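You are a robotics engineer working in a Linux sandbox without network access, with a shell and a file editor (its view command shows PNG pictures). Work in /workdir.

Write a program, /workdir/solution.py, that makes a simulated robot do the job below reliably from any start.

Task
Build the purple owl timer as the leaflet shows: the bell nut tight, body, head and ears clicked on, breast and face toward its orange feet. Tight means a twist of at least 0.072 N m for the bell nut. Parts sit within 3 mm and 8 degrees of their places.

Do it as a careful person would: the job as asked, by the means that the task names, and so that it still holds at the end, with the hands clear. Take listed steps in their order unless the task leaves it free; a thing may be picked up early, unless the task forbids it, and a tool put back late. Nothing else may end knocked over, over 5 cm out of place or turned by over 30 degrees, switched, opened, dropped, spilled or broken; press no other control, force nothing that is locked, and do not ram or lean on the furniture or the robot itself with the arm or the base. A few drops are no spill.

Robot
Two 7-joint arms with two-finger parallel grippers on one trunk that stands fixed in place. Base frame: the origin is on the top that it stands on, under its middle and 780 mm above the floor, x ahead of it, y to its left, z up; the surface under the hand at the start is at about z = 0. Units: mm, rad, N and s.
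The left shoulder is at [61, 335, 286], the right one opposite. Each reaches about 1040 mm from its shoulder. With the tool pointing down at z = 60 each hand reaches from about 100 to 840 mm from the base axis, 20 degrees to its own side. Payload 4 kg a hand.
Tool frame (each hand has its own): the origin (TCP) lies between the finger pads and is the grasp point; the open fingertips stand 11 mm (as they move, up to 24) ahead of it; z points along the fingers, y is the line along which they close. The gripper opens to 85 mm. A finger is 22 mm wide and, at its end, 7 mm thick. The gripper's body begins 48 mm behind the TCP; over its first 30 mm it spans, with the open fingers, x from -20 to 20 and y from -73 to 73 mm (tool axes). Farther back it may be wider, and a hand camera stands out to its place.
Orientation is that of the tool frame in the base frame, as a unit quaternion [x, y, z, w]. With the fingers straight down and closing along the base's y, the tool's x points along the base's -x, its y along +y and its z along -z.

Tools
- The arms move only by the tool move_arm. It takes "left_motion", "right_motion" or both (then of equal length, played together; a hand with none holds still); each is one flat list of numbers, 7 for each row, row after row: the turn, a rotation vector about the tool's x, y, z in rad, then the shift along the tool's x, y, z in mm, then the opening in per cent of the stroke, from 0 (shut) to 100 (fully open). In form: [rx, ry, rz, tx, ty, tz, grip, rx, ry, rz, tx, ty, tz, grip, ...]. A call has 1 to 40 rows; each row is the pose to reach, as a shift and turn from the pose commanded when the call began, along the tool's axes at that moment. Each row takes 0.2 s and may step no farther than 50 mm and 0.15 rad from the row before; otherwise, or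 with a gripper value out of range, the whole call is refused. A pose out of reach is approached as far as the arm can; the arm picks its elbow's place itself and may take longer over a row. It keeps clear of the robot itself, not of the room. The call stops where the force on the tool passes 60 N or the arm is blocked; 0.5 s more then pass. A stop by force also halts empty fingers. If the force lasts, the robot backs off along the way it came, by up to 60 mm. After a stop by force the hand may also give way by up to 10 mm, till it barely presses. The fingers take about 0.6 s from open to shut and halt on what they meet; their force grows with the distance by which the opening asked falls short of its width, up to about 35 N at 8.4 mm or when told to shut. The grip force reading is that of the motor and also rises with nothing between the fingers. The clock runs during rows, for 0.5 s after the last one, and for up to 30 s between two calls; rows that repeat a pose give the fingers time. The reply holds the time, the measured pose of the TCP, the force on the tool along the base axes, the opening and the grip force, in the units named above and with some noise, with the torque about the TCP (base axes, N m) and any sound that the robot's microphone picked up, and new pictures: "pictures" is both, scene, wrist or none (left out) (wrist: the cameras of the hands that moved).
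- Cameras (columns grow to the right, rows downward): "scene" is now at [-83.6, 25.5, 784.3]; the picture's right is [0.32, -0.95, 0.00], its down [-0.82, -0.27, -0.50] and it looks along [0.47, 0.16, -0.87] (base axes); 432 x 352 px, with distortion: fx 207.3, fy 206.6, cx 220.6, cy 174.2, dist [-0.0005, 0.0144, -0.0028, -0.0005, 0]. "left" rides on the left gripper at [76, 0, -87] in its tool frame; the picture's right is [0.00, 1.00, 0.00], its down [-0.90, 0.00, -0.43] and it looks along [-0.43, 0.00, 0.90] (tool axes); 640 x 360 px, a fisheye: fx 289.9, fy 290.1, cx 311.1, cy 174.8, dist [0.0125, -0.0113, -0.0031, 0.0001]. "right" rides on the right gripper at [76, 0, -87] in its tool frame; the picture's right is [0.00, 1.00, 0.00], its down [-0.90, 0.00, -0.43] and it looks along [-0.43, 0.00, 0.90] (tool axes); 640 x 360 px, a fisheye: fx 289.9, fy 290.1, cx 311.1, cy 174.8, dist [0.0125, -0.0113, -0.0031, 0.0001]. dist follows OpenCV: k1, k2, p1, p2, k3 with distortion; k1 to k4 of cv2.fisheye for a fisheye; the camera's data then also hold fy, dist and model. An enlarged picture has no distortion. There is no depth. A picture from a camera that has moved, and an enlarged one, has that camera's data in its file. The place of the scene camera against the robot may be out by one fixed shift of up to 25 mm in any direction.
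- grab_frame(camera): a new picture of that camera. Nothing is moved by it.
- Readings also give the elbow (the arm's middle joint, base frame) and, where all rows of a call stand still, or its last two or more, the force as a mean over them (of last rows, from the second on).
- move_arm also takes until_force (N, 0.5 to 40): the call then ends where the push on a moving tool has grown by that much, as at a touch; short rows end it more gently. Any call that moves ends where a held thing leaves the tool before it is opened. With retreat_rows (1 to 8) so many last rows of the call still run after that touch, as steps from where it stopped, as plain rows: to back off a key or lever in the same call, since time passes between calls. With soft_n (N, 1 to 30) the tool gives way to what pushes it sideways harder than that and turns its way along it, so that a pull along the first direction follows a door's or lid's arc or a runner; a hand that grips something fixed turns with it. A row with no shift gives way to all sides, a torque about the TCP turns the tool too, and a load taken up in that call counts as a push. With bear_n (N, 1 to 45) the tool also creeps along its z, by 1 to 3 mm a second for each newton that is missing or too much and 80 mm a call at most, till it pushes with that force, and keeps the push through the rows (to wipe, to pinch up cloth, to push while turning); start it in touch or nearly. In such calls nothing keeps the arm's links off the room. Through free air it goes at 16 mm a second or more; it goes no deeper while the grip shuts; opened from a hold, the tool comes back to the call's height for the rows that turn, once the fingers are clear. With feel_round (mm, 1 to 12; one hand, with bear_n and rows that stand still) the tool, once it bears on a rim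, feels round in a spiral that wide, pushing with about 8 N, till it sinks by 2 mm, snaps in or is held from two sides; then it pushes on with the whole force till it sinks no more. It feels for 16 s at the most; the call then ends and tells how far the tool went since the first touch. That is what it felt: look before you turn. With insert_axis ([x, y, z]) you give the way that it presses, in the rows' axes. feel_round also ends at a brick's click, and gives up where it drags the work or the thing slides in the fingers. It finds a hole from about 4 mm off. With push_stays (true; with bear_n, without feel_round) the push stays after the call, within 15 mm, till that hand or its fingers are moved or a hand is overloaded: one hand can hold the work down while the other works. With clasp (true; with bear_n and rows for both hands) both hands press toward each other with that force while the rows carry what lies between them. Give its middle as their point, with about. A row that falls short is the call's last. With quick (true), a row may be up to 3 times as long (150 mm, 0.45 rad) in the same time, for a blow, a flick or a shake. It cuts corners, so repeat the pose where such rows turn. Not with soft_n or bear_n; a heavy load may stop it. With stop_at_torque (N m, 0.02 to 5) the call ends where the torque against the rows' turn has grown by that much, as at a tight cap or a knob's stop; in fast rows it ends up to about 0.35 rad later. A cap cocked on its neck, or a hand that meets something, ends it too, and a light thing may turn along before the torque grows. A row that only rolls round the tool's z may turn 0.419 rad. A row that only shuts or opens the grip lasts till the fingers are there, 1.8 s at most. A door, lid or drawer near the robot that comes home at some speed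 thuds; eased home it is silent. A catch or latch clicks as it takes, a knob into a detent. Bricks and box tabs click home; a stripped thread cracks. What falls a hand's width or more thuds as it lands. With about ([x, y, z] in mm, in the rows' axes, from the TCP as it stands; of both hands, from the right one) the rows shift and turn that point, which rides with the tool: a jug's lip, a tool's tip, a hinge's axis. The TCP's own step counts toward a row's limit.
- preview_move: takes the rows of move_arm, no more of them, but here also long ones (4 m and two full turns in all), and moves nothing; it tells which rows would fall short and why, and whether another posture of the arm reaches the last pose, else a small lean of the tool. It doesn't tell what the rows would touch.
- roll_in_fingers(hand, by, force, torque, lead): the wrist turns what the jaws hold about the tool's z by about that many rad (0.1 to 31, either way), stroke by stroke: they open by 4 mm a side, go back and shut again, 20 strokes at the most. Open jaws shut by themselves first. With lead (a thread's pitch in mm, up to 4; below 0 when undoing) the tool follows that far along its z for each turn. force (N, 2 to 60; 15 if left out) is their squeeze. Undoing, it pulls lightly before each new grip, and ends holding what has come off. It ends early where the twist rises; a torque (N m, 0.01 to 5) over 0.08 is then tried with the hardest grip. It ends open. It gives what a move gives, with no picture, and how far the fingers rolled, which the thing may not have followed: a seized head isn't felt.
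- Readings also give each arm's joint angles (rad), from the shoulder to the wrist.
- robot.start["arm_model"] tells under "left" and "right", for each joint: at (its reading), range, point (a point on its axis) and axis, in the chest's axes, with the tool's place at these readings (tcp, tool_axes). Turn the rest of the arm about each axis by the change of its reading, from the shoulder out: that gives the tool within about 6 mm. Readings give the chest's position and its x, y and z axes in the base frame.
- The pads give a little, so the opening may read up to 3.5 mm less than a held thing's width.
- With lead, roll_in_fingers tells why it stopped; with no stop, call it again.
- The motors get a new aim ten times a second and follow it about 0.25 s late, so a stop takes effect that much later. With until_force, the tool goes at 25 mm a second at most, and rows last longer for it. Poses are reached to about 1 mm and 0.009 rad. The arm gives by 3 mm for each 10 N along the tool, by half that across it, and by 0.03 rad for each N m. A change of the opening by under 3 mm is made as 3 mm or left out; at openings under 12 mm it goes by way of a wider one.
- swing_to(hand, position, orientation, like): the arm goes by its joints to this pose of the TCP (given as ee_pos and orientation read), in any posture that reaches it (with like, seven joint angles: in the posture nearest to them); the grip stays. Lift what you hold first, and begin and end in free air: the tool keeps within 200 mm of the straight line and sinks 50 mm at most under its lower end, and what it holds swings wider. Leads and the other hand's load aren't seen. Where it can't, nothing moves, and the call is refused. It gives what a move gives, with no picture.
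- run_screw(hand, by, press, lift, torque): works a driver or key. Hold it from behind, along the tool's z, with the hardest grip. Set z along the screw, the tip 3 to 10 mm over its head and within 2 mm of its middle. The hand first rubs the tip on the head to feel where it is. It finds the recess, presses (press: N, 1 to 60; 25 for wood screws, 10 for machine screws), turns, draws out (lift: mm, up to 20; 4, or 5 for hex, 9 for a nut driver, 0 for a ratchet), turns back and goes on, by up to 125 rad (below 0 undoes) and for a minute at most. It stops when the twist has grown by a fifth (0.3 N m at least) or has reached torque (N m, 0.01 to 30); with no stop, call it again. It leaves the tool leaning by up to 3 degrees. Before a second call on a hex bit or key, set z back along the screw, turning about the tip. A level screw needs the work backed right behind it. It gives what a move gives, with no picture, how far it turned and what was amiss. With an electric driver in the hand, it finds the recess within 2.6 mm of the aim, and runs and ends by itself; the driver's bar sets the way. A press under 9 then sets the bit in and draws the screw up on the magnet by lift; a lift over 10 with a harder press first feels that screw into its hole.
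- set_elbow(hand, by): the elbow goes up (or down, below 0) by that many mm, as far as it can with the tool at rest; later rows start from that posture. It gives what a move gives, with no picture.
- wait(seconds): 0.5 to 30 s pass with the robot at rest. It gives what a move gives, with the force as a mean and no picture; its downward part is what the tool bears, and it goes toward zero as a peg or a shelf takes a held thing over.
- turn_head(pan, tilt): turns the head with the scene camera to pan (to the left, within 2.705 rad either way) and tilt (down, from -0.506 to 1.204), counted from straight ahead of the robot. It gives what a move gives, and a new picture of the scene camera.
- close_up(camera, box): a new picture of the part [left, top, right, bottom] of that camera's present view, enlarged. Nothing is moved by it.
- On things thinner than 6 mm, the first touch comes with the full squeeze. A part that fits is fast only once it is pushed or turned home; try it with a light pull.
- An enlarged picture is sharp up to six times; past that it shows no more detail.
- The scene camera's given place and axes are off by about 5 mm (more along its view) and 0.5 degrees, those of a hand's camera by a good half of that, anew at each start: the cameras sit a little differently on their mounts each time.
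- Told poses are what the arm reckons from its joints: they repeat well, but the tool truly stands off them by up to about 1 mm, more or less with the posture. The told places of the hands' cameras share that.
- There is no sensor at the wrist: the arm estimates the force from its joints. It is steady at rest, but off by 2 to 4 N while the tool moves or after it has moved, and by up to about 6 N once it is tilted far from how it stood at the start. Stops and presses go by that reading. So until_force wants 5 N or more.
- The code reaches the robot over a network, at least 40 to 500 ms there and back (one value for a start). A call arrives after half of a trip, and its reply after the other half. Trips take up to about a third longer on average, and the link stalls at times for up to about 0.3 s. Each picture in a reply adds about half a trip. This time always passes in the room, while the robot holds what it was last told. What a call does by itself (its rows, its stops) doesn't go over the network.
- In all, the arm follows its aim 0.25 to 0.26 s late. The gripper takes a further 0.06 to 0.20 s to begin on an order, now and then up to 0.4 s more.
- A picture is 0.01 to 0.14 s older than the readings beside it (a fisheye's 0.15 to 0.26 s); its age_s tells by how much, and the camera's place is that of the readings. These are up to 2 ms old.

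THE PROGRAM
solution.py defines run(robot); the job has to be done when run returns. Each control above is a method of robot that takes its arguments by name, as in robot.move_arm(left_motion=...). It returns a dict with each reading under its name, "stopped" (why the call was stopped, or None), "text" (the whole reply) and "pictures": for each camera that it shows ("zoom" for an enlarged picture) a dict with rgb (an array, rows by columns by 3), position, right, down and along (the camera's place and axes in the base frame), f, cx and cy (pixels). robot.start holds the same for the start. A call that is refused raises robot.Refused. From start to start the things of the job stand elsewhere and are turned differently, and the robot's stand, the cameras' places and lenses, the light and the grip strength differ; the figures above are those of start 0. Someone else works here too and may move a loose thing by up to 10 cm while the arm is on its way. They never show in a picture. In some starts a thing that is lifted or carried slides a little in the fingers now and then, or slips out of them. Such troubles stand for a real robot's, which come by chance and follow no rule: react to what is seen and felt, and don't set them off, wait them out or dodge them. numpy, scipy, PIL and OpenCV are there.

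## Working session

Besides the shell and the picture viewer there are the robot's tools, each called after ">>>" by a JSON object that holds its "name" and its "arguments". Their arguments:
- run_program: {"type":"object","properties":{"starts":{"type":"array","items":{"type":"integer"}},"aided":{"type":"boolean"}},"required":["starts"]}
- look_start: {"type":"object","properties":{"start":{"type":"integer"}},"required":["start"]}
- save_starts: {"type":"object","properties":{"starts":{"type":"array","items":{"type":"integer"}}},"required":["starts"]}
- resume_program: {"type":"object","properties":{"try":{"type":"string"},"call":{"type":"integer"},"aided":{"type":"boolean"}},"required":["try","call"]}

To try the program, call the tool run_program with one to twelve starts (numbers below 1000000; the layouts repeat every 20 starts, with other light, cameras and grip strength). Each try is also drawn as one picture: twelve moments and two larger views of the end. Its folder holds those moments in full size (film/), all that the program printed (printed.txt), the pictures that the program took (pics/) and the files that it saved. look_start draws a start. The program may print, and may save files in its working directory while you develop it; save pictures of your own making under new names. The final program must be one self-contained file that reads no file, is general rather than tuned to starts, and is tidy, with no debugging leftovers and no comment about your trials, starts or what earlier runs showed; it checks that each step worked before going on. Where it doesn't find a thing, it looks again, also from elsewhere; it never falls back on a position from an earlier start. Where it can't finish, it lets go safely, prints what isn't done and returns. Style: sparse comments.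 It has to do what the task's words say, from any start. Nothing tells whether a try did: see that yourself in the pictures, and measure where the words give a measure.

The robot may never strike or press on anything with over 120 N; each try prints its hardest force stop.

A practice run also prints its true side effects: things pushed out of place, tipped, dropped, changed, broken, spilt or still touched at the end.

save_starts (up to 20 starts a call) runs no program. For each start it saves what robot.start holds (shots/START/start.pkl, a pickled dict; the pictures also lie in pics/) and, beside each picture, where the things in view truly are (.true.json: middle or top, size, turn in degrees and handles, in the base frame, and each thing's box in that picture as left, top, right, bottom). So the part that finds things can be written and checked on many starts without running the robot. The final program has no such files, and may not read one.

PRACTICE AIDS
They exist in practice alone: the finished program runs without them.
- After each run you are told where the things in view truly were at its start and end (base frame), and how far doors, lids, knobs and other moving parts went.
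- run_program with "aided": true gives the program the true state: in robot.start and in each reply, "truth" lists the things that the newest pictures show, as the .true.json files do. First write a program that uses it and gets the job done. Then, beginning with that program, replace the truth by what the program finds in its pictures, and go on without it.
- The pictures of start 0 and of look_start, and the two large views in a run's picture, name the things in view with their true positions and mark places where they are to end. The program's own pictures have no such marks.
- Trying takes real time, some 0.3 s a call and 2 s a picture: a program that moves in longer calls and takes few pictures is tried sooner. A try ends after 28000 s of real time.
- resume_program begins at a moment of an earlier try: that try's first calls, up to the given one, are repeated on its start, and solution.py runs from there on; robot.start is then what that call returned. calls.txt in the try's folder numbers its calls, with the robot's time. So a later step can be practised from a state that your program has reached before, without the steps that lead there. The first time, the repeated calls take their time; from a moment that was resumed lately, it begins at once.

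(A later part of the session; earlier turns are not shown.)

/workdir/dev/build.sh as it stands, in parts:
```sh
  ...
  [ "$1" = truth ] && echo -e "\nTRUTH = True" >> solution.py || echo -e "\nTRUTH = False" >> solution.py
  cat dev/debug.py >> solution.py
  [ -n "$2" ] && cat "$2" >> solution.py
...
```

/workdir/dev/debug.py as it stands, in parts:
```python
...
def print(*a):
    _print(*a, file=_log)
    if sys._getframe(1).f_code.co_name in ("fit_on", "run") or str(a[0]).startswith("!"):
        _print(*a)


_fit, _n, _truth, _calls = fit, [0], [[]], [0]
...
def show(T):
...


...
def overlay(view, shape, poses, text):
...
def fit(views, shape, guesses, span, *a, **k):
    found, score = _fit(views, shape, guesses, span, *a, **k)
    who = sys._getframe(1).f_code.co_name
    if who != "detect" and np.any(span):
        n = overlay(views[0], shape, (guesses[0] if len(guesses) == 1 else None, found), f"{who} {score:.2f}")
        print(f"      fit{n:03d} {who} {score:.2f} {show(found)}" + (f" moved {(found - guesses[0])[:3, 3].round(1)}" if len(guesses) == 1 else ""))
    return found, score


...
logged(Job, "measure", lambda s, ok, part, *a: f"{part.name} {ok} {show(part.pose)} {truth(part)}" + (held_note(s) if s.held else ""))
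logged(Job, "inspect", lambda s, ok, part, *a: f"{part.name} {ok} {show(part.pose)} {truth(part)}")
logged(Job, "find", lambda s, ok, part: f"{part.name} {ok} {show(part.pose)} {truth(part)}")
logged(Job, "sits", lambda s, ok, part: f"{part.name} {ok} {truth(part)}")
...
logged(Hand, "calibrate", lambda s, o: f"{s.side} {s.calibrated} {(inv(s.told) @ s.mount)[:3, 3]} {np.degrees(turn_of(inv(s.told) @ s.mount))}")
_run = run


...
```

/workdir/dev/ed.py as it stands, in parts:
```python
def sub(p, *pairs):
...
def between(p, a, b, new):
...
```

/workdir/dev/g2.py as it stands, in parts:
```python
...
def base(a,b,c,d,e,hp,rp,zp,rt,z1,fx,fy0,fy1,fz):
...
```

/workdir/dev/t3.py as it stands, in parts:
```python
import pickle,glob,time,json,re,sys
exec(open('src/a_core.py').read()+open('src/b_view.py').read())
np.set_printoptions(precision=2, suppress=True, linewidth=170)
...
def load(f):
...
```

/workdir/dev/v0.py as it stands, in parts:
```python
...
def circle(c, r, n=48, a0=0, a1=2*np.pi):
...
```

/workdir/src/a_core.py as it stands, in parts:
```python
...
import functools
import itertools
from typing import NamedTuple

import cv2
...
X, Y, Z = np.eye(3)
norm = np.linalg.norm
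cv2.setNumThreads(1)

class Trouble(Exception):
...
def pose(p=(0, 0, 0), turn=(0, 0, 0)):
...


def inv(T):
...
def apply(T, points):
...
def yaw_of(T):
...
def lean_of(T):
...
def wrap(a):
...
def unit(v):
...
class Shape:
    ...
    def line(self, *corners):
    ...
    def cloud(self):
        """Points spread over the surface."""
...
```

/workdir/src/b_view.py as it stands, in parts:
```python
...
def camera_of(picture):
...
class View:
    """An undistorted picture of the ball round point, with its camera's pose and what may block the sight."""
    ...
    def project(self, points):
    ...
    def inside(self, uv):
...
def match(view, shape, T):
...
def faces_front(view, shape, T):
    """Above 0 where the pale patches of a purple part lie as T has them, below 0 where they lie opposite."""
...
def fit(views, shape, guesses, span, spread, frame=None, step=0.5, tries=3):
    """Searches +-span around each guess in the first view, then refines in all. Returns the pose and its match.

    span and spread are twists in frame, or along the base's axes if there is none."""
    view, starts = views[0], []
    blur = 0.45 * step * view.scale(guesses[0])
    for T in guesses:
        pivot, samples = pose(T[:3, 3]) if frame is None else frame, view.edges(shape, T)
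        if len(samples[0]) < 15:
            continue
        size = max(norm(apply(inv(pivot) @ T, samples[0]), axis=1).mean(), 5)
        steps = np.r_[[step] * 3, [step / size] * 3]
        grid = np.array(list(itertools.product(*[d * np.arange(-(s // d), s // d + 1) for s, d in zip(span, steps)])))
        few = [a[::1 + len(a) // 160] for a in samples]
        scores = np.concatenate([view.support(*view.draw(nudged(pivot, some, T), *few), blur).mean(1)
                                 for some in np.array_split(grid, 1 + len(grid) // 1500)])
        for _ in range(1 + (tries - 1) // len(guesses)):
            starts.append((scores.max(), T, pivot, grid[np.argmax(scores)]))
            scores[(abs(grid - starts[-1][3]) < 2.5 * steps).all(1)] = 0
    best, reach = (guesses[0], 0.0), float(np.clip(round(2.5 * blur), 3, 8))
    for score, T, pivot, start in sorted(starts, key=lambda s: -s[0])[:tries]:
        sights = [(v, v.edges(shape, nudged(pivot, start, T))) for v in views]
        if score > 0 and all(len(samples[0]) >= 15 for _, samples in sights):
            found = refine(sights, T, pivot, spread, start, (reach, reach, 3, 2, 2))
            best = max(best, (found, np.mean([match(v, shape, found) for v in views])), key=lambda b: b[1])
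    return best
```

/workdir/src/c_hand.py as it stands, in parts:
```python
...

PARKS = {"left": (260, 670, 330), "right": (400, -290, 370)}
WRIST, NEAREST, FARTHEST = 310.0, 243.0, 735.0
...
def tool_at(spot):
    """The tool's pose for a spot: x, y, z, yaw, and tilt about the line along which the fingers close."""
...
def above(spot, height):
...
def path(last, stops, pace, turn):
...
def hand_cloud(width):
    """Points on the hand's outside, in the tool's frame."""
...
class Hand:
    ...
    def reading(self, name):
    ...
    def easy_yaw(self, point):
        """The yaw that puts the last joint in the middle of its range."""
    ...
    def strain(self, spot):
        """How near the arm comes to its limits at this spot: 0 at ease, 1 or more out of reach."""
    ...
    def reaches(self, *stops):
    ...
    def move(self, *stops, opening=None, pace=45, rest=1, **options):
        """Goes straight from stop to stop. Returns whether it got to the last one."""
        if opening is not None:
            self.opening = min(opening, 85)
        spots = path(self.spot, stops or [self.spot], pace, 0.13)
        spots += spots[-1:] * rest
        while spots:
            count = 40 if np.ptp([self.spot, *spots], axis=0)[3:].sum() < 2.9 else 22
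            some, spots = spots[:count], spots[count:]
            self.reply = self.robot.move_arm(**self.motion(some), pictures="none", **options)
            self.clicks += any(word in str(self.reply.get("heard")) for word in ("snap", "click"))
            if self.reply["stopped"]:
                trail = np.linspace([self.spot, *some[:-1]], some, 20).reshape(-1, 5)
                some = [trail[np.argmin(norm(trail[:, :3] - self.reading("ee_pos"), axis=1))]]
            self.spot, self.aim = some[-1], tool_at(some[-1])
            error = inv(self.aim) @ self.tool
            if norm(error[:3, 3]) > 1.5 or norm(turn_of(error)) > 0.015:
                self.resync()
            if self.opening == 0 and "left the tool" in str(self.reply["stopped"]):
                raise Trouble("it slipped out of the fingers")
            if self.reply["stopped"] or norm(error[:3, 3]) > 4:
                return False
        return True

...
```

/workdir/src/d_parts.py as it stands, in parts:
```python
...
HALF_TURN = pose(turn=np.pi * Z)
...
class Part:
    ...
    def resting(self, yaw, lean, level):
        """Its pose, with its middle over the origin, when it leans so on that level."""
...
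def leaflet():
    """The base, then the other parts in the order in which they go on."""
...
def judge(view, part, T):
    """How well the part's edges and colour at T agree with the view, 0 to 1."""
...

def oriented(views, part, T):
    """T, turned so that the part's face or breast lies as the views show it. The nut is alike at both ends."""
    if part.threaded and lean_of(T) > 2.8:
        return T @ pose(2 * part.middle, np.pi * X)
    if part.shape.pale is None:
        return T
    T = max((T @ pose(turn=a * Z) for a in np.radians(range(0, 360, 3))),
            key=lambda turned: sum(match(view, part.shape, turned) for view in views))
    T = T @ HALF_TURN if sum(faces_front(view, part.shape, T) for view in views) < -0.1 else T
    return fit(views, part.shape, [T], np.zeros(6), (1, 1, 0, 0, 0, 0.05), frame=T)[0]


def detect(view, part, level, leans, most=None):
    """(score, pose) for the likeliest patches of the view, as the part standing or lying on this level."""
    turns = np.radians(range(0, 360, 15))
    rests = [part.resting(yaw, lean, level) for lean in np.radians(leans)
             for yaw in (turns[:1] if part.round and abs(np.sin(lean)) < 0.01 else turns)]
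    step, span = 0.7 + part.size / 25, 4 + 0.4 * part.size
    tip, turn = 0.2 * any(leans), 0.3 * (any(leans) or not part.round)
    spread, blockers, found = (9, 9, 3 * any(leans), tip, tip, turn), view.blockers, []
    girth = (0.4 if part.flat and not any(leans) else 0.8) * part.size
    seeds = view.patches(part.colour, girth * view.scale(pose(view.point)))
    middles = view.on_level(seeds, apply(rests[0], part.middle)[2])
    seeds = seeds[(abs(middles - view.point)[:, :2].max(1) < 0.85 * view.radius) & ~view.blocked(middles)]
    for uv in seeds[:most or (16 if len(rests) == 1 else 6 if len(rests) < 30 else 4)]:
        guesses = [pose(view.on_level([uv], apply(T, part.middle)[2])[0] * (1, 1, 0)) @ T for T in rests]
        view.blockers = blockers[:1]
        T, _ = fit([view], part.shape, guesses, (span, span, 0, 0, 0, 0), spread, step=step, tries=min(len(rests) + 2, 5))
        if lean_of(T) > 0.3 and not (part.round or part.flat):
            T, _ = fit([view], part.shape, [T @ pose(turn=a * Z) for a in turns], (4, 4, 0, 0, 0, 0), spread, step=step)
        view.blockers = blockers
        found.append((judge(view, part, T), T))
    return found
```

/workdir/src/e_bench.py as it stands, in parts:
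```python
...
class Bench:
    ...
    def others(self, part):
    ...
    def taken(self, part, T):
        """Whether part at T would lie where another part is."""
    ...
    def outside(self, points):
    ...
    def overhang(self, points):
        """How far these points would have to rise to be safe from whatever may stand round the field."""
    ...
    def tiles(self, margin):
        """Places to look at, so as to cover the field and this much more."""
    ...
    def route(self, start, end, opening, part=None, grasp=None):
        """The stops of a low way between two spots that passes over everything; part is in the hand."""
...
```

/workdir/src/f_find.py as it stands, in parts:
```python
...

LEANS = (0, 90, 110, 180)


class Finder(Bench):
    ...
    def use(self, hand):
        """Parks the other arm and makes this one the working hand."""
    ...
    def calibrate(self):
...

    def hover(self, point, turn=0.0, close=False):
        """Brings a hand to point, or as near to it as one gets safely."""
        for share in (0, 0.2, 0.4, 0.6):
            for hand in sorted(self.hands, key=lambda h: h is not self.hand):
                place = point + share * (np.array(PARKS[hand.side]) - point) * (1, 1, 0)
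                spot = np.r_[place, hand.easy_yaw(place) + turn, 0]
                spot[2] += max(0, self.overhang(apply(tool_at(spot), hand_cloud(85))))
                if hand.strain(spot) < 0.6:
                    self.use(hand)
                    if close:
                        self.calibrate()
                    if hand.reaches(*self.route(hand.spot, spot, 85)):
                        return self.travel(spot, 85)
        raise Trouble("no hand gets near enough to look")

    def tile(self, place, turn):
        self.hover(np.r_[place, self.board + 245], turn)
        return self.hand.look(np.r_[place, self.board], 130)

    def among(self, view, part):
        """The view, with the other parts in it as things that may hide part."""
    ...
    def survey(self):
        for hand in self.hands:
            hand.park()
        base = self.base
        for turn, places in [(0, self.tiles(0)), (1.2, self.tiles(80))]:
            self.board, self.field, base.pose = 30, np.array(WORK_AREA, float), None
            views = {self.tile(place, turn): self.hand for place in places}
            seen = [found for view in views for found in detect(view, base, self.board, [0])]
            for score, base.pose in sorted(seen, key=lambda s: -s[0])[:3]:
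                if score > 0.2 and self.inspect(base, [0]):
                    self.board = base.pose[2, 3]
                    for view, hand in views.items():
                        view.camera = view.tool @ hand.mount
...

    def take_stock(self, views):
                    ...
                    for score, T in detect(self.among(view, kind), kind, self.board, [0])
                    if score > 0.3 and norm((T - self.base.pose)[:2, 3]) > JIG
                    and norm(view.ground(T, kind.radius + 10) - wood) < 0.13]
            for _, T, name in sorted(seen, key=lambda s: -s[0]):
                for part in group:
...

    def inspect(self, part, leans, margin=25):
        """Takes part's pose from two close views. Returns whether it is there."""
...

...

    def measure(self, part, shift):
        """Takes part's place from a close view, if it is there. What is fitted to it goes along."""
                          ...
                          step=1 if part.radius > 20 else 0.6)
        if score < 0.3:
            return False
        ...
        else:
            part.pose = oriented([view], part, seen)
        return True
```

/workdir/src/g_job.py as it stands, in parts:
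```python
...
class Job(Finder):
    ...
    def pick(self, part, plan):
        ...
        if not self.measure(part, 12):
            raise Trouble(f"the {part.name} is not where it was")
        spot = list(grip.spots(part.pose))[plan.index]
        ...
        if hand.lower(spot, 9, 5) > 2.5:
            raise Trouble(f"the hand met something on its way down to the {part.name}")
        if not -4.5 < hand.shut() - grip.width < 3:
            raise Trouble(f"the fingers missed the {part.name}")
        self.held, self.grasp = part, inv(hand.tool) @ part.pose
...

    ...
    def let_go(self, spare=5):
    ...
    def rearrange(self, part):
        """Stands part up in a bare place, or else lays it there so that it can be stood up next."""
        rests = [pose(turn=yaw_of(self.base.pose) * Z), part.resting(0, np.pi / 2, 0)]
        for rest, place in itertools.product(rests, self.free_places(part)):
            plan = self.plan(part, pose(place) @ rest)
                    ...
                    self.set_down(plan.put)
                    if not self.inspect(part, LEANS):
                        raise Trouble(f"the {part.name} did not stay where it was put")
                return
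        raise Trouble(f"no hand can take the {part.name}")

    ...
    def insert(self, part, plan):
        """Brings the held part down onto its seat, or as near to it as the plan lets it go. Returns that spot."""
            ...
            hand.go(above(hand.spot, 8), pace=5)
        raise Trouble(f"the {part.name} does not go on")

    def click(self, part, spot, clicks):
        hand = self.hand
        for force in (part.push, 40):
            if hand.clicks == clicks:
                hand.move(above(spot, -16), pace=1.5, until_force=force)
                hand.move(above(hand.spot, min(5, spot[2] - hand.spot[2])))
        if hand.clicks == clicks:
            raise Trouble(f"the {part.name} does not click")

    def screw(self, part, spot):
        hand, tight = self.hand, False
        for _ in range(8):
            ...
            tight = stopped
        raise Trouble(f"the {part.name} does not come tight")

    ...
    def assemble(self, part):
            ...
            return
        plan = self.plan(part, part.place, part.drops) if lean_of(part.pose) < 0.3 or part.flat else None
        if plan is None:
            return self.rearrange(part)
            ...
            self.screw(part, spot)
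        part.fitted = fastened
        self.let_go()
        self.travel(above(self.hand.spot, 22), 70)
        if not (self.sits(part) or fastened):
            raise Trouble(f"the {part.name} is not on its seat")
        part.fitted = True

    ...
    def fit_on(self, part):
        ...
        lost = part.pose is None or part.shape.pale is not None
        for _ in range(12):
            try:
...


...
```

View /tmp/m.png

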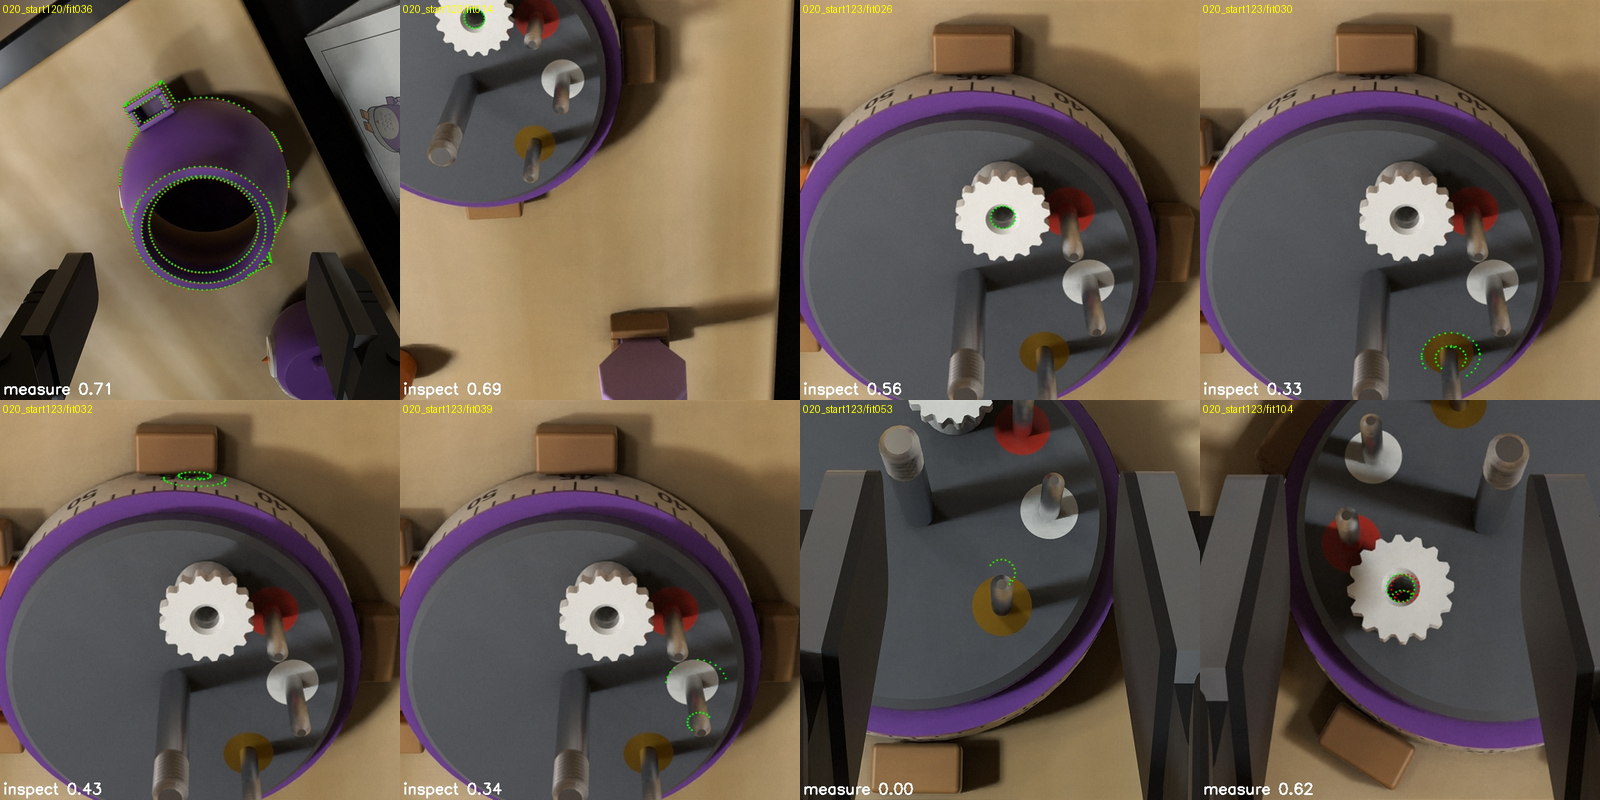

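```bash
cd /workdir; grep -B4 -A22 "not where" runs/020_start124/log.txt | grep -v "fit[0-9]* inspect" | cut -c1-170 | grep -v swing_to; echo; grep -B3 -A40 "slipped" runs/020_start124/log.txt | grep -v "fit[0-9]* inspect"| grep "^\[\|stopped" | cut -c1-170;  echo; grep -B9 -A2 "met some" runs/020_start127/log.txt | cut -c1-190
```

```text
[159] plan bell nut 6.0 left [325.55 325.56  62.03  -3.14   0.  ] [393.82  60.75 111.63  -3.15   0.  ] 0 (17.6, np.float64(6.0), 0, 0, 4) (0.3s)
    160 move_arm t=287.4 l [325.4, 325.3, 92.8] F [0.5, 2.3, 0.4] w 31.8  
      fit028 measure 0.02 [314.1 313.9  35.8] yaw -0.0 lean 0.0 moved [-11.4 -11.7   0. ]
[161] measure bell nut False [325.5 325.6  35.8] yaw -0.0 lean 0.0 TRUE c [245.0, 339.0, 42.0] foot 36.0 yaw -16 tilt 0 (0.2s)
Fitting the bell nut: the bell nut is not where it was.
    162 move_arm t=289.2 l [325.3, 325.3, 92.8] F [0.5, 1.8, 0.8] w 38.1  
    163 move_arm t=290.6 l [325.8, 326.0, 132.9] F [-0.8, 1.0, 1.7] w 38.1  
    164 move_arm t=291.9 l [325.0, 325.2, 279.5] F [-0.6, 2.3, 1.2] w 38.1  
    165 move_arm t=294.9 l [260.5, 669.7, 330.2] F [0.0, 0.5, -0.9] w 38.1  
    168 move_arm t=304.8 l [326.3, 326.1, 134.6] F [0.0, 0.3, 2.2] w 85.0  
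    171 move_arm t=309.6 l [326.0, 326.2, 134.9] F [-1.2, 3.0, -0.3] w 85.0  
[172] inspect bell nut False [325.5 325.6  35.8] yaw -0.0 lean 0.0 TRUE c [243.0, 340.0, 42.0] foot 36.0 yaw -16 tilt 0 (0.2s)
    174 move_arm t=313.7 l [326.7, 325.7, 279.8] F [-0.6, 1.9, 1.9] w 85.0  
    176 move_arm t=315.2 l [326.7, 325.7, 279.7] F [-0.6, 1.9, 1.9] w 85.0  
    177 move_arm t=318.1 l [262.3, 669.4, 331.0] F [-1.0, 0.6, -0.1] w 85.0  
    180 move_arm t=329.1 r [242.3, 339.3, 158.4] F [-1.6, -1.1, -0.1] w 85.0  
    183 move_arm t=334.6 r [243.0, 338.7, 154.1] F [-1.6, 0.2, -0.5] w 85.0  
[184] inspect bell nut True [243.4 338.9  35.8] yaw 0.0 lean 0.0 TRUE c [243.0, 340.0, 42.0] foot 36.0 yaw -16 tilt 0 (1.8s)
[184] find bell nut True [243.4 338.9  35.8] yaw 0.0 lean 0.0 TRUE c [243.0, 340.0, 42.0] foot 36.0 yaw -16 tilt 0 (2.6s)
[185] plan bell nut 7.1 right [243.38 338.93  62.03  -2.72   0.  ] [393.82  60.75 111.63  -2.73   0.  ] 0 (17.6, np.float64(6.0), 0, 0, 4) (0.2s)
    186 move_arm t=342.5 r [243.4, 338.6, 92.5] F [-2.1, -0.7, -1.2] w 31.5  

[225] pick 
[226] in_hand body gain 0 off [] thinks [425.9 296.1  35.8] yaw -0.1 lean 0.0 TRUE c [426.0, 296.0, 66.0] foot 36.0 yaw 0 tilt 0 (1.3s)
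    227 move_arm t=589.0 l [352.9, 220.7, 119.5] F [-0.5, -0.4, 1.8] w 0.0 {'stopped': 'stopped in row 7 (left hand): the held thing left the tool; the commanded pose is 
[238] inspect body True [385.6 241.9  35.8] yaw -177.7 lean 0.0 TRUE c [385.0, 242.0, 66.0] foot 36.0 yaw 2 tilt 0 (5.6s)
[238] find body True [385.6 241.9  35.8] yaw -177.7 lean 0.0 TRUE c [385.0, 242.0, 66.0] foot 36.0 yaw 2 tilt 0 (5.6s)
[239] plan body 4.0 left [385.56 241.89 108.    -2.47   0.  ] [393.49  60.83 124.    -5.65   0.  ] 0 (54, np.float64(56.0), np.float64(0.0), 0, 4) (1.6s)
[241] measure body True [385.  241.8  35.8] yaw 2.5 lean 0.0 TRUE c [385.0, 242.0, 66.0] foot 36.0 yaw 2 tilt 0 (1.2s)
[241] pick  (1.2s)
[242] plan body 2.0 left [384.98 241.75 108.    -2.47   0.  ] [393.49  60.83 124.    -2.51   0.  ] 0 (54, np.float64(56.0), np.float64(0.0), 0, 4) (2.0s)
[244] measure body True [385.3 241.9  35.8] yaw 2.4 lean 0.0 TRUE c [385.0, 242.0, 66.0] foot 36.0 yaw 2 tilt 0 (1.3s)
[247] pick 
[248] in_hand body gain 0 off [] thinks [385.3 242.   35.8] yaw 2.4 lean 0.0 TRUE c [385.0, 242.0, 66.0] foot 36.0 yaw 3 tilt 0 (1.3s)
[250] measure base True [394.8  61.5  35.8] yaw 0.5 lean 0.0 TRUE c [388.0, 62.0, 66.0] foot 36.0 yaw 0 tilt 0
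[251] in_hand body gain 0 off [] thinks [355.4  32.8 115.2] yaw 0.6 lean 0.3 TRUE c [355.0, 33.0, 146.0] foot 115.0 yaw 1 tilt 0 (0.2s)
    254 move_arm t=642.1 l [395.0, 61.8, 125.3] F [-2.6, 0.1, 1.3] w 53.9 {'stopped': "stopped in row 23 (left hand): the force on the tool changed by as much as was aske
[255] insert body left [-0.2 -0.5  1. ] (0.3s)
    259 move_arm t=650.7 l [395.1, 62.3, 126.7] F [-0.2, 0.0, 1.4] w 59.5 {'stopped': 'stopped in row 3 (left hand): the held thing left the tool; the commanded pose is n

    255 swing_to t=665.1 l [259.8, 670.1, 329.9] F [-0.6, -1.1, 0.9] w 85.1  
    256 right hand would fall short: row 22, 23, 24, 25, 26, 27, 28, 29, 30, 31, 32, 33, 34, 35, 36, 37 (row 22: the arm would meet the other arm; short by 9.0 mm and 0
[257] plan head 17.9 right [366.22 178.06  66.25  -3.33   0.94] [234.79 147.31  77.39  -1.57  -0.7 ] 0 (56, 21, np.float64(-2.2689280275926285), 0, 2.5) (6.7s)
    258 move_arm t=672.4 r [366.4, 178.0, 120.9] F [-0.4, -1.8, 0.0] w 70.4  
      fit053 measure 0.35 [381.7 173.6  77. ] yaw 111.8 lean 175.4 moved [ 3.3 -1.4  0. ]
[259] measure head True [381.7 173.6  77. ] yaw 130.3 lean 175.4 TRUE c [376.0, 176.0, 58.0] foot 36.0 yaw 0 tilt 0 (1.0s)
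    260 move_arm t=674.8 r [370.3, 171.1, 107.1] F [0.7, 1.2, 0.5] w 70.4  
    261 move_arm t=676.5 r [371.2, 171.5, 97.2] F [1.5, -1.0, 1.7] w 70.4 {'stopped': "stopped in row 5 (right hand): the force on the tool changed by as much as was asked; the commanded pos
    262 move_arm t=677.8 r [371.0, 172.0, 96.8] F [0.0, -0.4, 1.8] w 70.4 {'stopped': "stopped in row 3 (right hand): the force on the tool changed by as much as was asked; the commanded pos
Fitting the head: the hand met something on its way down to the head.
    263 move_arm t=679.2 r [370.1, 171.6, 97.0] F [1.0, -0.8, -0.8] w 76.4  
    264 move_arm t=680.6 r [369.9, 171.0, 136.4] F [-1.3, -0.6, -0.6] w 76.4  
```

```bash
cd /workdir; cat > dev/load.py <<'EOF'
import pickle,glob,time,sys,re,os
exec(''.join(open(f).read() for f in sorted(glob.glob('/workdir/src/[a-f]_*.py'))))
np.set_printoptions(precision=2, suppress=True, linewidth=170)
NAMES = {"base": "timer base", "bridge": "gear bridge", "bell": "timer bell", "body": "owl body", "head": "owl head", "wing": "owl wing", "ear": "ear tuft"}
def inspections(run):
    """(call, name, log line, saved state) of each inspect"""
    for f in sorted(glob.glob(run+'/insp*.pkl')):
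        yield f,pickle.load(open(f,'rb'))
def zooms(run):
    cams=sorted(glob.glob(run+'/cam*.pkl')); pics=sorted(glob.glob(run+'/pics/*_zoom.png'))
    return {int(c[-7:-4]):(c,p) for c,p in zip(cams,pics)}
EOF
ls runs/020_start124/cam*.pkl | wc -l; ls runs/020_start124/pics/*zoom.png | wc -l; for s in 120 121 124 125 127; do grep -h "\] inspect \(head\|body\)" runs/020_start$s/log.txt | cut -c1-130; done; grep -B13 "\] inspect head" runs/020_start127/log.txt | head -14 | cut -c1-100
```

```text
105
105
[190] inspect body True [375.4 296.   37.2] yaw -0.0 lean 0.0 TRUE c [375.0, 297.0, 66.0] foot 36.0 yaw 0 tilt 0 (5.6s)
[257] inspect head True [381.  174.2  37.2] yaw 0.5 lean 0.0 TRUE c [376.0, 176.0, 58.0] foot 36.0 yaw 0 tilt 0 (5.6s)
[193] inspect body True [374.5 396.4  36.3] yaw 0.0 lean 0.0 TRUE c [375.0, 397.0, 66.0] foot 36.0 yaw 0 tilt 0 (6.6s)
[256] inspect head True [379.9 275.2  36.3] yaw 0.2 lean 0.0 TRUE c [376.0, 276.0, 58.0] foot 36.0 yaw 0 tilt 0 (7.8s)
[219] inspect body True [425.4 296.2  35.8] yaw -0.0 lean 0.0 TRUE c [425.0, 297.0, 66.0] foot 36.0 yaw 0 tilt 0 (4.5s)
[238] inspect body True [385.6 241.9  35.8] yaw -177.7 lean 0.0 TRUE c [385.0, 242.0, 66.0] foot 36.0 yaw 2 tilt 0 (5.6s)
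[305] inspect head True [430.3 175.3  35.8] yaw -0.2 lean 0.0 TRUE c [426.0, 176.0, 58.0] foot 36.0 yaw 0 tilt 0 (5.1s)
[190] inspect body True [407.2 272.9  36.8] yaw 1.7 lean 0.0 TRUE c [407.0, 273.0, 66.0] foot 36.0 yaw 2 tilt 0 (5.0s)
[252] inspect head True [430.4 175.9  36.8] yaw -0.2 lean 0.0 TRUE c [426.0, 176.0, 58.0] foot 36.0 yaw 0 tilt 0 (7.6s)
[190] inspect body True [375.3 297.4  36.1] yaw -0.1 lean 0.0 TRUE c [375.0, 297.0, 66.0] foot 36.0 yaw 0 tilt 0 (4.7s)
[252] inspect head True [378.4 174.9  77. ] yaw 109.2 lean 175.4 TRUE c [376.0, 176.0, 58.0] foot 36.0 yaw 0 tilt 0 (7.1s)
[273] inspect head True [380.8 175.5  36.1] yaw 0.1 lean 0.0 TRUE c [376.0, 176.0, 58.0] foot 36.0 yaw 0 tilt 0 (5.0s)
    242 move_arm t=615.8 l [344.9, 16.4, 126.7] F [-0.3, -4.0, 1.4] w 12.9  
    243 move_arm t=616.8 l [345.0, 17.8, 141.9] F [-2.0, -2.3, -1.7] w 12.9  
    244 move_arm t=619.0 l [344.9, 17.6, 163.6] F [-0.9, 0.5, 0.2] w 70.4  
      fit047 measure 0.72 [343.6  62.8  52.1] yaw 1.0 lean 0.0 moved [-0.2  0.3  0. ]
[245] measure body True [343.6  62.8  52.1] yaw 1.0 lean 0.0 TRUE c [343.0, 62.0, 82.0] foot 52.0 ya
      fit048 sits 0.74 [344.2  18.3  67.5] yaw 0.5 lean 0.2 moved [-0.1  0.1 -0.6]
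[246] sits wing True TRUE c [344.0, 18.0, 91.0] foot 68.0 yaw 1 tilt 0 (0.4s)
    248 move_arm t=623.4 l [380.6, 176.0, 154.5] F [-2.3, -1.4, -0.1] w 85.1  
    251 move_arm t=627.2 l [380.8, 176.4, 154.7] F [-0.2, -1.6, -0.3] w 85.1  
      fit049 inspect 0.43 [380.9 176.6  36.7] yaw -45.6 lean 0.8
      fit050 inspect 0.33 [379.5 196.3  55.7] yaw 90.1 lean 82.3
      fit051 inspect 0.34 [397.9 169.2  67. ] yaw 9.6 lean 116.7
      fit052 inspect 0.46 [378.3 174.9  77. ] yaw 110.2 lean 175.4
[252] inspect head True [378.4 174.9  77. ] yaw 109.2 lean 175.4 TRUE c [376.0, 176.0, 58.0] foot 36
```

```bash
cd /workdir; cat > dev/t10.py <<'EOF'
exec(open('/workdir/dev/load.py').read())
parts={p.name:p for p in leaflet()}
ims=[]
for run,name,calls in [('020_start124','body',(235,238)),('020_start120','body',(187,190,193)),('020_start127','head',(249,252)),('020_start121','head',(256,))]:
    z=zooms('runs/'+run); part=parts[name]
    for c in calls:
        cam,truth=pickle.load(open(z[c][0],'rb')); cam['rgb']=cv2.imread(z[c][1])[...,::-1].copy()
        t=[t for t in truth if t['name']=='owl '+name][0]
        T=pose((t['centre'][0]+4*(name=='head'),t['centre'][1],36),np.radians(t['yaw']+90)*Z)
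        v=View(cam,camera_of(cam),pose((0,0,-500)),80,T[:3,3],60)
        T,s=fit([v],part.shape,[T],(8,8,0,0,0,0),(9,9,5,0,0,0.02),step=1)
        im=np.ascontiguousarray(v.rgb[...,::-1]); eye=apply(inv(T),v.camera[:3,3]); out=[]
        for k in (1,-1):
            p=part.shape.pale*(k,k,1)
            f=((unit(p*(1,1,0))+0.15*Z)*unit(eye-p)).sum(1)>0.35
            uv=v.project(apply(T,p[f])); 
            for u in uv: cv2.circle(im,tuple(int(a) for a in u),3,(0,255,0) if k==1 else (0,0,255),-1)
            uv=uv[v.inside(uv)].astype(int)
            if len(uv): out.append((k,len(uv),np.percentile(v.tones[uv[:,1],uv[:,0]],[20,50,80],axis=0).T.round(2).tolist()))
        print(run,c,round(s,2),round(faces_front(v,part.shape,T),2),out)
        ims.append(cv2.resize(im,(400,400),interpolation=cv2.INTER_AREA))
cv2.imwrite('/tmp/m.png',np.vstack([np.hstack(ims[:4]),np.hstack(ims[4:])]))
EOF
python dev/t10.py
```

```text
020_start124 235 0.65 0.0 []
020_start124 238 0.74 0.0 []
020_start120 187 0.7 0.0 []
020_start120 190 0.73 0.22 [(-1, 7, [[2.41, 2.42, 2.43], [0.3, 0.32, 0.34], [-0.35, -0.33, -0.26]])]
020_start120 193 0.71 0.0 []
020_start127 249 0.56 0.0 []
020_start127 252 0.58 0.56 [(-1, 18, [[2.49, 2.56, 2.59], [0.28, 0.33, 0.35], [-0.39, -0.33, -0.21]])]
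020_start121 256 0.59 0.5 [(-1, 16, [[2.6, 2.63, 2.64], [0.32, 0.35, 0.37], [-0.33, -0.29, -0.13]])]
```

View /tmp/m.png

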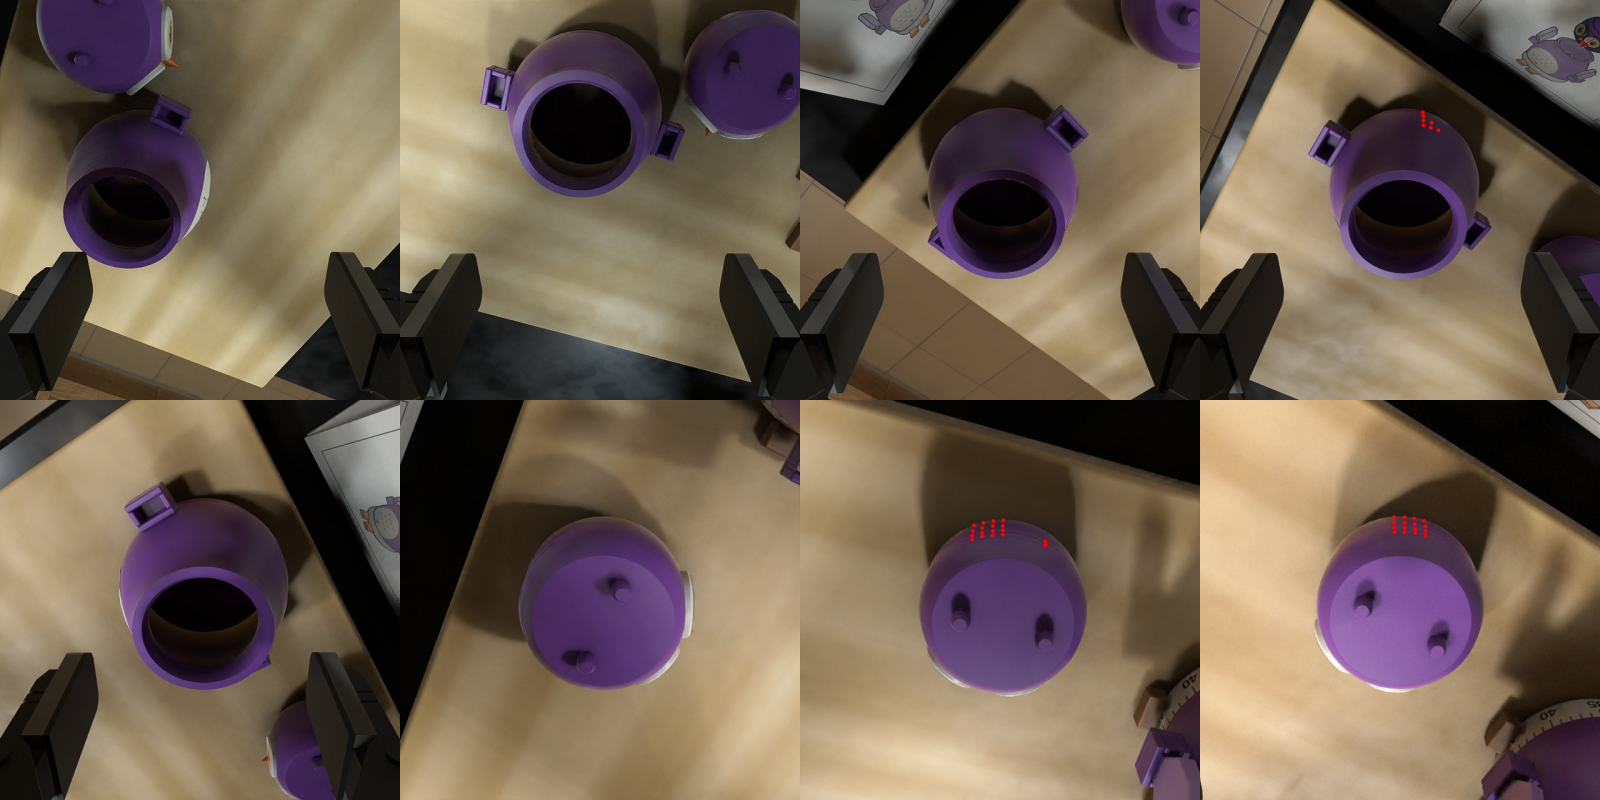

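```bash
cd /workdir; cat > /tmp/e2.py <<'EOF'
import sys; sys.path.insert(0,'/workdir/dev')
from ed import *
between('src/d_parts.py','def oriented(','def detect(','')
s=open('src/d_parts.py').read()
s=s.rstrip('\n')+'''


def recognise(views, part, leans):
    """The best (score, pose) for part in two close views: as it last lay, or newly detected at one of these leans."""
    level, tip, found = part.cloud[:, 2].min(), 0.1 * (part.parent is not None), []
    for T in [part.pose, *[T for lean in leans for _, T in detect(views[0], part, level, [lean], most=4)]]:
        ray = unit(apply(T, part.middle) - views[0].camera[:3, 3])
        spread = (9, 9, 9, tip, tip, 0.2 * (lean_of(T) > 0.3 or not part.round))
        T, score = fit(views[::-1], part.shape, [pose(d * ray) @ T for d in np.arange(-50, 50, 2)], (2, 2, 0, 0, 0, 0),
                       spread, step=1)
        if part.shape.pale is not None and score > 0.3:
            T = max((T @ pose(turn=a * Z) for a in np.radians(range(0, 360, 4))),
                    key=lambda turned: sum(match(view, part.shape, turned) for view in views))
            T, _ = fit(views, part.shape, [T], np.zeros(6), spread)
        if part.threaded and lean_of(T) > 2.8:
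            T = T @ pose(2 * part.middle, np.pi * X)
        found.append((np.mean([judge(view, part, T) for view in views]), T))
    return max(found, key=score_of)
'''
open('src/d_parts.py','w').write(s)
sub('src/a_core.py',('norm = np.linalg.norm\n','norm, score_of = np.linalg.norm, operator.itemgetter(0)\n'),('import itertools\n','import itertools\nimport operator\n'))
between('src/f_find.py','    def inspect(','    def measure(','''    def inspect(self, part, leans=LEANS, margin=25):
        """Takes part's pose from two close views. Returns how well they bear it out."""
        middle, views = apply(part.pose, part.middle), []
        for turn in (-0.7, 0.7):
            self.hover(np.r_[middle[:2], self.headroom(part)], turn, close=True)
            views.append(self.view(part, margin))
        score, T = recognise(views, part, leans)
        if score < DOUBTFUL or self.taken(part, T):
            return 0.0
        foot = self.board if abs(T[2, 3] - self.board) < 2 and part is not self.base else T[2, 3]
        part.pose = pose((*T[:2, 3], foot), yaw_of(T) * Z) if lean_of(T) < 0.15 else T
        return score

    def leads(self, part):
        """Poses at which a lost part may be, each with the margin to look round it."""
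        last = self.base.pose[:2, 3]
        if part.pose is not None:
            last = part.pose[:2, 3]
            yield part.pose, 25
        for turn, margin in ((0, 0), (1.2, 60)):
            for k, place in enumerate([last, *sorted(self.tiles(margin), key=lambda p: norm(p - last))]):
                part.pose = None
                view = self.among(self.tile(place, turn), part)
                seen = [found for leans in (LEANS[:1], LEANS[1:]) for found in detect(view, part, self.board, leans)]
                seen = [(score, T) for score, T in seen
                        if score > DOUBTFUL and not self.taken(part, T) and self.outside(T[:3, 3]) < 120]
                yield from [(T, 25) for _, T in sorted(seen, key=score_of)[:-3:-1]]
                if k == 0:
                    yield part.place, 45

    def find(self, part):
        """Follows the leads till one is clear, else takes the best. Returns whether there was any."""
        best = (0.0, None)
        for part.pose, margin in self.leads(part):
            best = max(best, (self.inspect(part, margin=margin), part.pose), key=score_of)
            if best[0] > CLEAR:
                break
        part.pose = best[1]
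        return part.pose is not None

    def face(self, part):
        """Settles, from a slanting view of its front or back, which way a standing body or head faces."""
        self.hover(np.r_[part.pose[:2, 3], self.headroom(part)], along=yaw_of(part.pose), close=True)
        vote = faces_front(self.view(part, 10), part.shape, part.pose)
        if abs(vote) < 0.25:
            raise Trouble("its front can't be told from its back")
        part.pose = part.pose if vote > 0 else part.pose @ HALF_TURN

''')
between('src/f_find.py','    def hover(','    def tile(','''    def hover(self, point, turn=0.0, along=None, close=False):
        """Brings a hand to point, or as near as one gets safely; or aside of it, to look at it along a line."""
        for share in (0, 0.2, 0.4, 0.6):
            for hand in sorted(self.hands, key=lambda h: h is not self.hand):
                place = point + share * (np.array(PARKS[hand.side]) - point) * (1, 1, 0)
                spot = np.r_[place, hand.easy_yaw(place) + turn, 0]
                if along is not None:
                    spot[3] += wrap(2 * (along - spot[3])) / 2
                    spot[:3] = apply(tool_at(spot), 40 * X)
                spot[2] += max(0, self.overhang(apply(tool_at(spot), hand_cloud(85))))
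                if hand.strain(spot) < 0.6:
                    self.use(hand)
                    if close:
                        self.calibrate()
                    if hand.reaches(*self.route(hand.spot, spot, 85)):
                        return self.travel(spot, 85)
        raise Trouble("no hand gets near enough to look")

    def headroom(self, part):
        tops = [p.cloud[:, 2].max() for p in [part, *self.others(part)] if norm((p.pose - part.pose)[:2, 3]) < 110]
        return max(*tops, self.board + 50) + 40

''')
sub('src/f_find.py',('LEANS = (0, 90, 110, 180)\n','LEANS = (0, 90, 110, 180)\nDOUBTFUL, CLEAR = 0.3, 0.42\n'),
 ('oriented([view], part, seen)','seen'),('if score < 0.3:','if score < DOUBTFUL:'),('if score > 0.3 and norm((T','if score > DOUBTFUL and norm((T'),
 ('sorted(seen, key=lambda s: -s[0])[:3]','sorted(seen, key=score_of)[:-4:-1]'),
 ('for _, T, name in sorted(seen, key=lambda s: -s[0])','for _, T, name in sorted(seen, key=score_of, reverse=True)'))
sub('src/b_view.py',('sorted(starts, key=lambda s: -s[0])','sorted(starts, key=score_of, reverse=True)'))
sub('src/c_hand.py',('"right": (400, -290, 370)','"right": (330, -430, 400)'),
 ('''            self.clicks += any(word in str(self.reply.get("heard")) for word in ("snap", "click"))''',
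  '''            heard = str(self.reply.get("heard"))
            self.clicks += ("snap" in heard or "click" in heard) - ("pop" in heard)'''))
between('src/g_job.py','    def click(','    def screw(','''    def click(self, part, spot, clicks):
        hand = self.hand
        for force in (part.push, 40):
            if hand.clicks <= clicks:
                hand.move(above(spot, -16), pace=1.5, until_force=force)
                if hand.reading("ft_force")[2] > 10:
                    hand.move(above(hand.spot, 0.3 * (hand.reading("ft_force")[2] - 7)))
        if hand.clicks <= clicks:
            raise Trouble("it does not click")

''')
sub('src/g_job.py',('''        rests = [pose(turn=yaw_of(self.base.pose) * Z), part.resting(0, np.pi / 2, 0)]
''','''        rests = [pose(turn=yaw_of(self.base.pose) * Z), part.resting(0, np.pi / 2, 0),
                 part.resting(0, lean_of(part.pose), 0)]
'''),
('"""Stands part up in a bare place, or else lays it there so that it can be stood up next."""','"""Stands part up in a bare place; else lays it there, or moves it there as it is, to go on from that."""'),
('not self.inspect(part, LEANS):','self.inspect(part) < CLEAR:'),
('''        plan = self.plan(part, part.place, part.drops) if lean_of(part.pose) < 0.3 or part.flat else None
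''','''        standing = lean_of(part.pose) < 0.3
        if standing and part.shape.pale is not None:
            self.face(part)
        plan = self.plan(part, part.place, part.drops) if standing or part.flat else None
'''),
('''        part.fitted = fastened
        self.let_go()
''','''        self.let_go()
        if part.push and self.hand.clicks <= clicks:
            raise Trouble("it came off again")
        part.fitted = fastened
'''),
('for _ in range(12):','for _ in range(20):'),
('f"the {part.name} is not where it was"','"it is not where it was"'),
('f"the hand met something on its way down to the {part.name}"','"the hand met something on its way down"'),
('f"the fingers missed the {part.name}"','"the fingers missed it"'),
('f"the {part.name} did not stay where it was put"','"it did not stay where it was put"'),
('f"no hand can take the {part.name}"','"no hand can take it"'),
('f"the {part.name} does not go on"','"it does not go on"'),
('f"the {part.name} does not come tight"','"it does not come tight"'),
('f"the {part.name} is not on its seat"','"it is not on its seat"'))
sub('dev/debug.py',('lambda s, ok, part, *a: f"{part.name} {ok} {show(part.pose)} {truth(part)}")\nlogged(Job, "find"','lambda s, ok, part, *a: f"{part.name} {ok:.2f} {show(part.pose)} {truth(part)}")\nlogged(Job, "face", lambda s, ok, part: f"{part.name} {show(part.pose)} {truth(part)}")\nlogged(Job, "find"'),
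 ('if who != "detect" and np.any(span):','if who not in ("detect", "recognise") and np.any(span):'),
 ('_run = run\n','''_recognise, _ff = recognise, faces_front


def faces_front(*a):
    v = _ff(*a)
    print(f"      vote {v:.2f}")
    return v


def recognise(views, part, leans):
    score, T = _recognise(views, part, leans)
    ns = [overlay(v, part.shape, (None, T), f"{part.name} {score:.2f}") for v in views]
    print(f"      fit{ns[0]:03d} inspect {score:.2f} {show(T)}")
    job = sys._getframe(1).f_locals["self"]
    pickle.dump(dict(views=[(dict(rgb=cv2.imencode(".png", w.rgb)[1], f=w.f, cx=w.centre[0], cy=w.centre[1]), w.camera, w.tool, w.width, w.point, w.radius) for w in views],
                     index=job.parts.index(part), poses=[p.pose for p in job.parts], fitted=[p.fitted for p in job.parts], board=job.board, field=job.field,
                     fixtures=job.fixtures, truth=_truth[0], leans=leans, result=(score, T)), open(f"insp{_calls[0]:03d}.pkl", "wb"))
    return score, T


_run = run
'''))
EOF
python /tmp/e2.py; cat > dev/drops.py <<'EOF'


# ---- development only: lets parts fall on purpose to practise the recovery
_travel, _dropped, _fit_on = Job.travel, set(), Job.fit_on
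_rng = np.random.default_rng()
ONLY = globals().get("ONLY")


def travel(self, end, opening=None):
    part, hand = self.held, self.hand
    if part and part not in _dropped and sys._getframe(1).f_code.co_name == "insert":
        _dropped.add(part)
        if _rng.random() < 0.75:
            way = path(hand.spot, self.route(hand.spot, end, hand.width, part, self.grasp), 22, 0.13)
            k = int(_rng.uniform(0.25, 1) * (len(way) - 1))
            hand.move(*way[:max(k - 2, 1)], pace=23, rest=0)
            hand.move(*way[max(k - 2, 1):k + 2], opening=hand.width + 12, pace=23, rest=0)
            print(f"DROP {part.name} at row {k} of {len(way)}", way[k])
            raise Trouble("dropped on purpose")
    return _travel(self, end, opening)


def fit_on(self, part):
    ok = _fit_on(self, part)
    print("RESULT", part.name, ok)
    return ok or part.name not in ("body", "head")


Job.travel, Job.fit_on = travel, fit_on
EOF
sed -i 's/    if sys._getframe(1).f_code.co_name in ("fit_on", "run") or/    if sys._getframe(1).f_code.co_name in ("fit_on", "run") and "purpose" not in str(a[0]) and "RESULT" not in str(a[0]) or/' dev/debug.py
dev/build.sh debug dev/drops.py
```

```text
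(no output)
```

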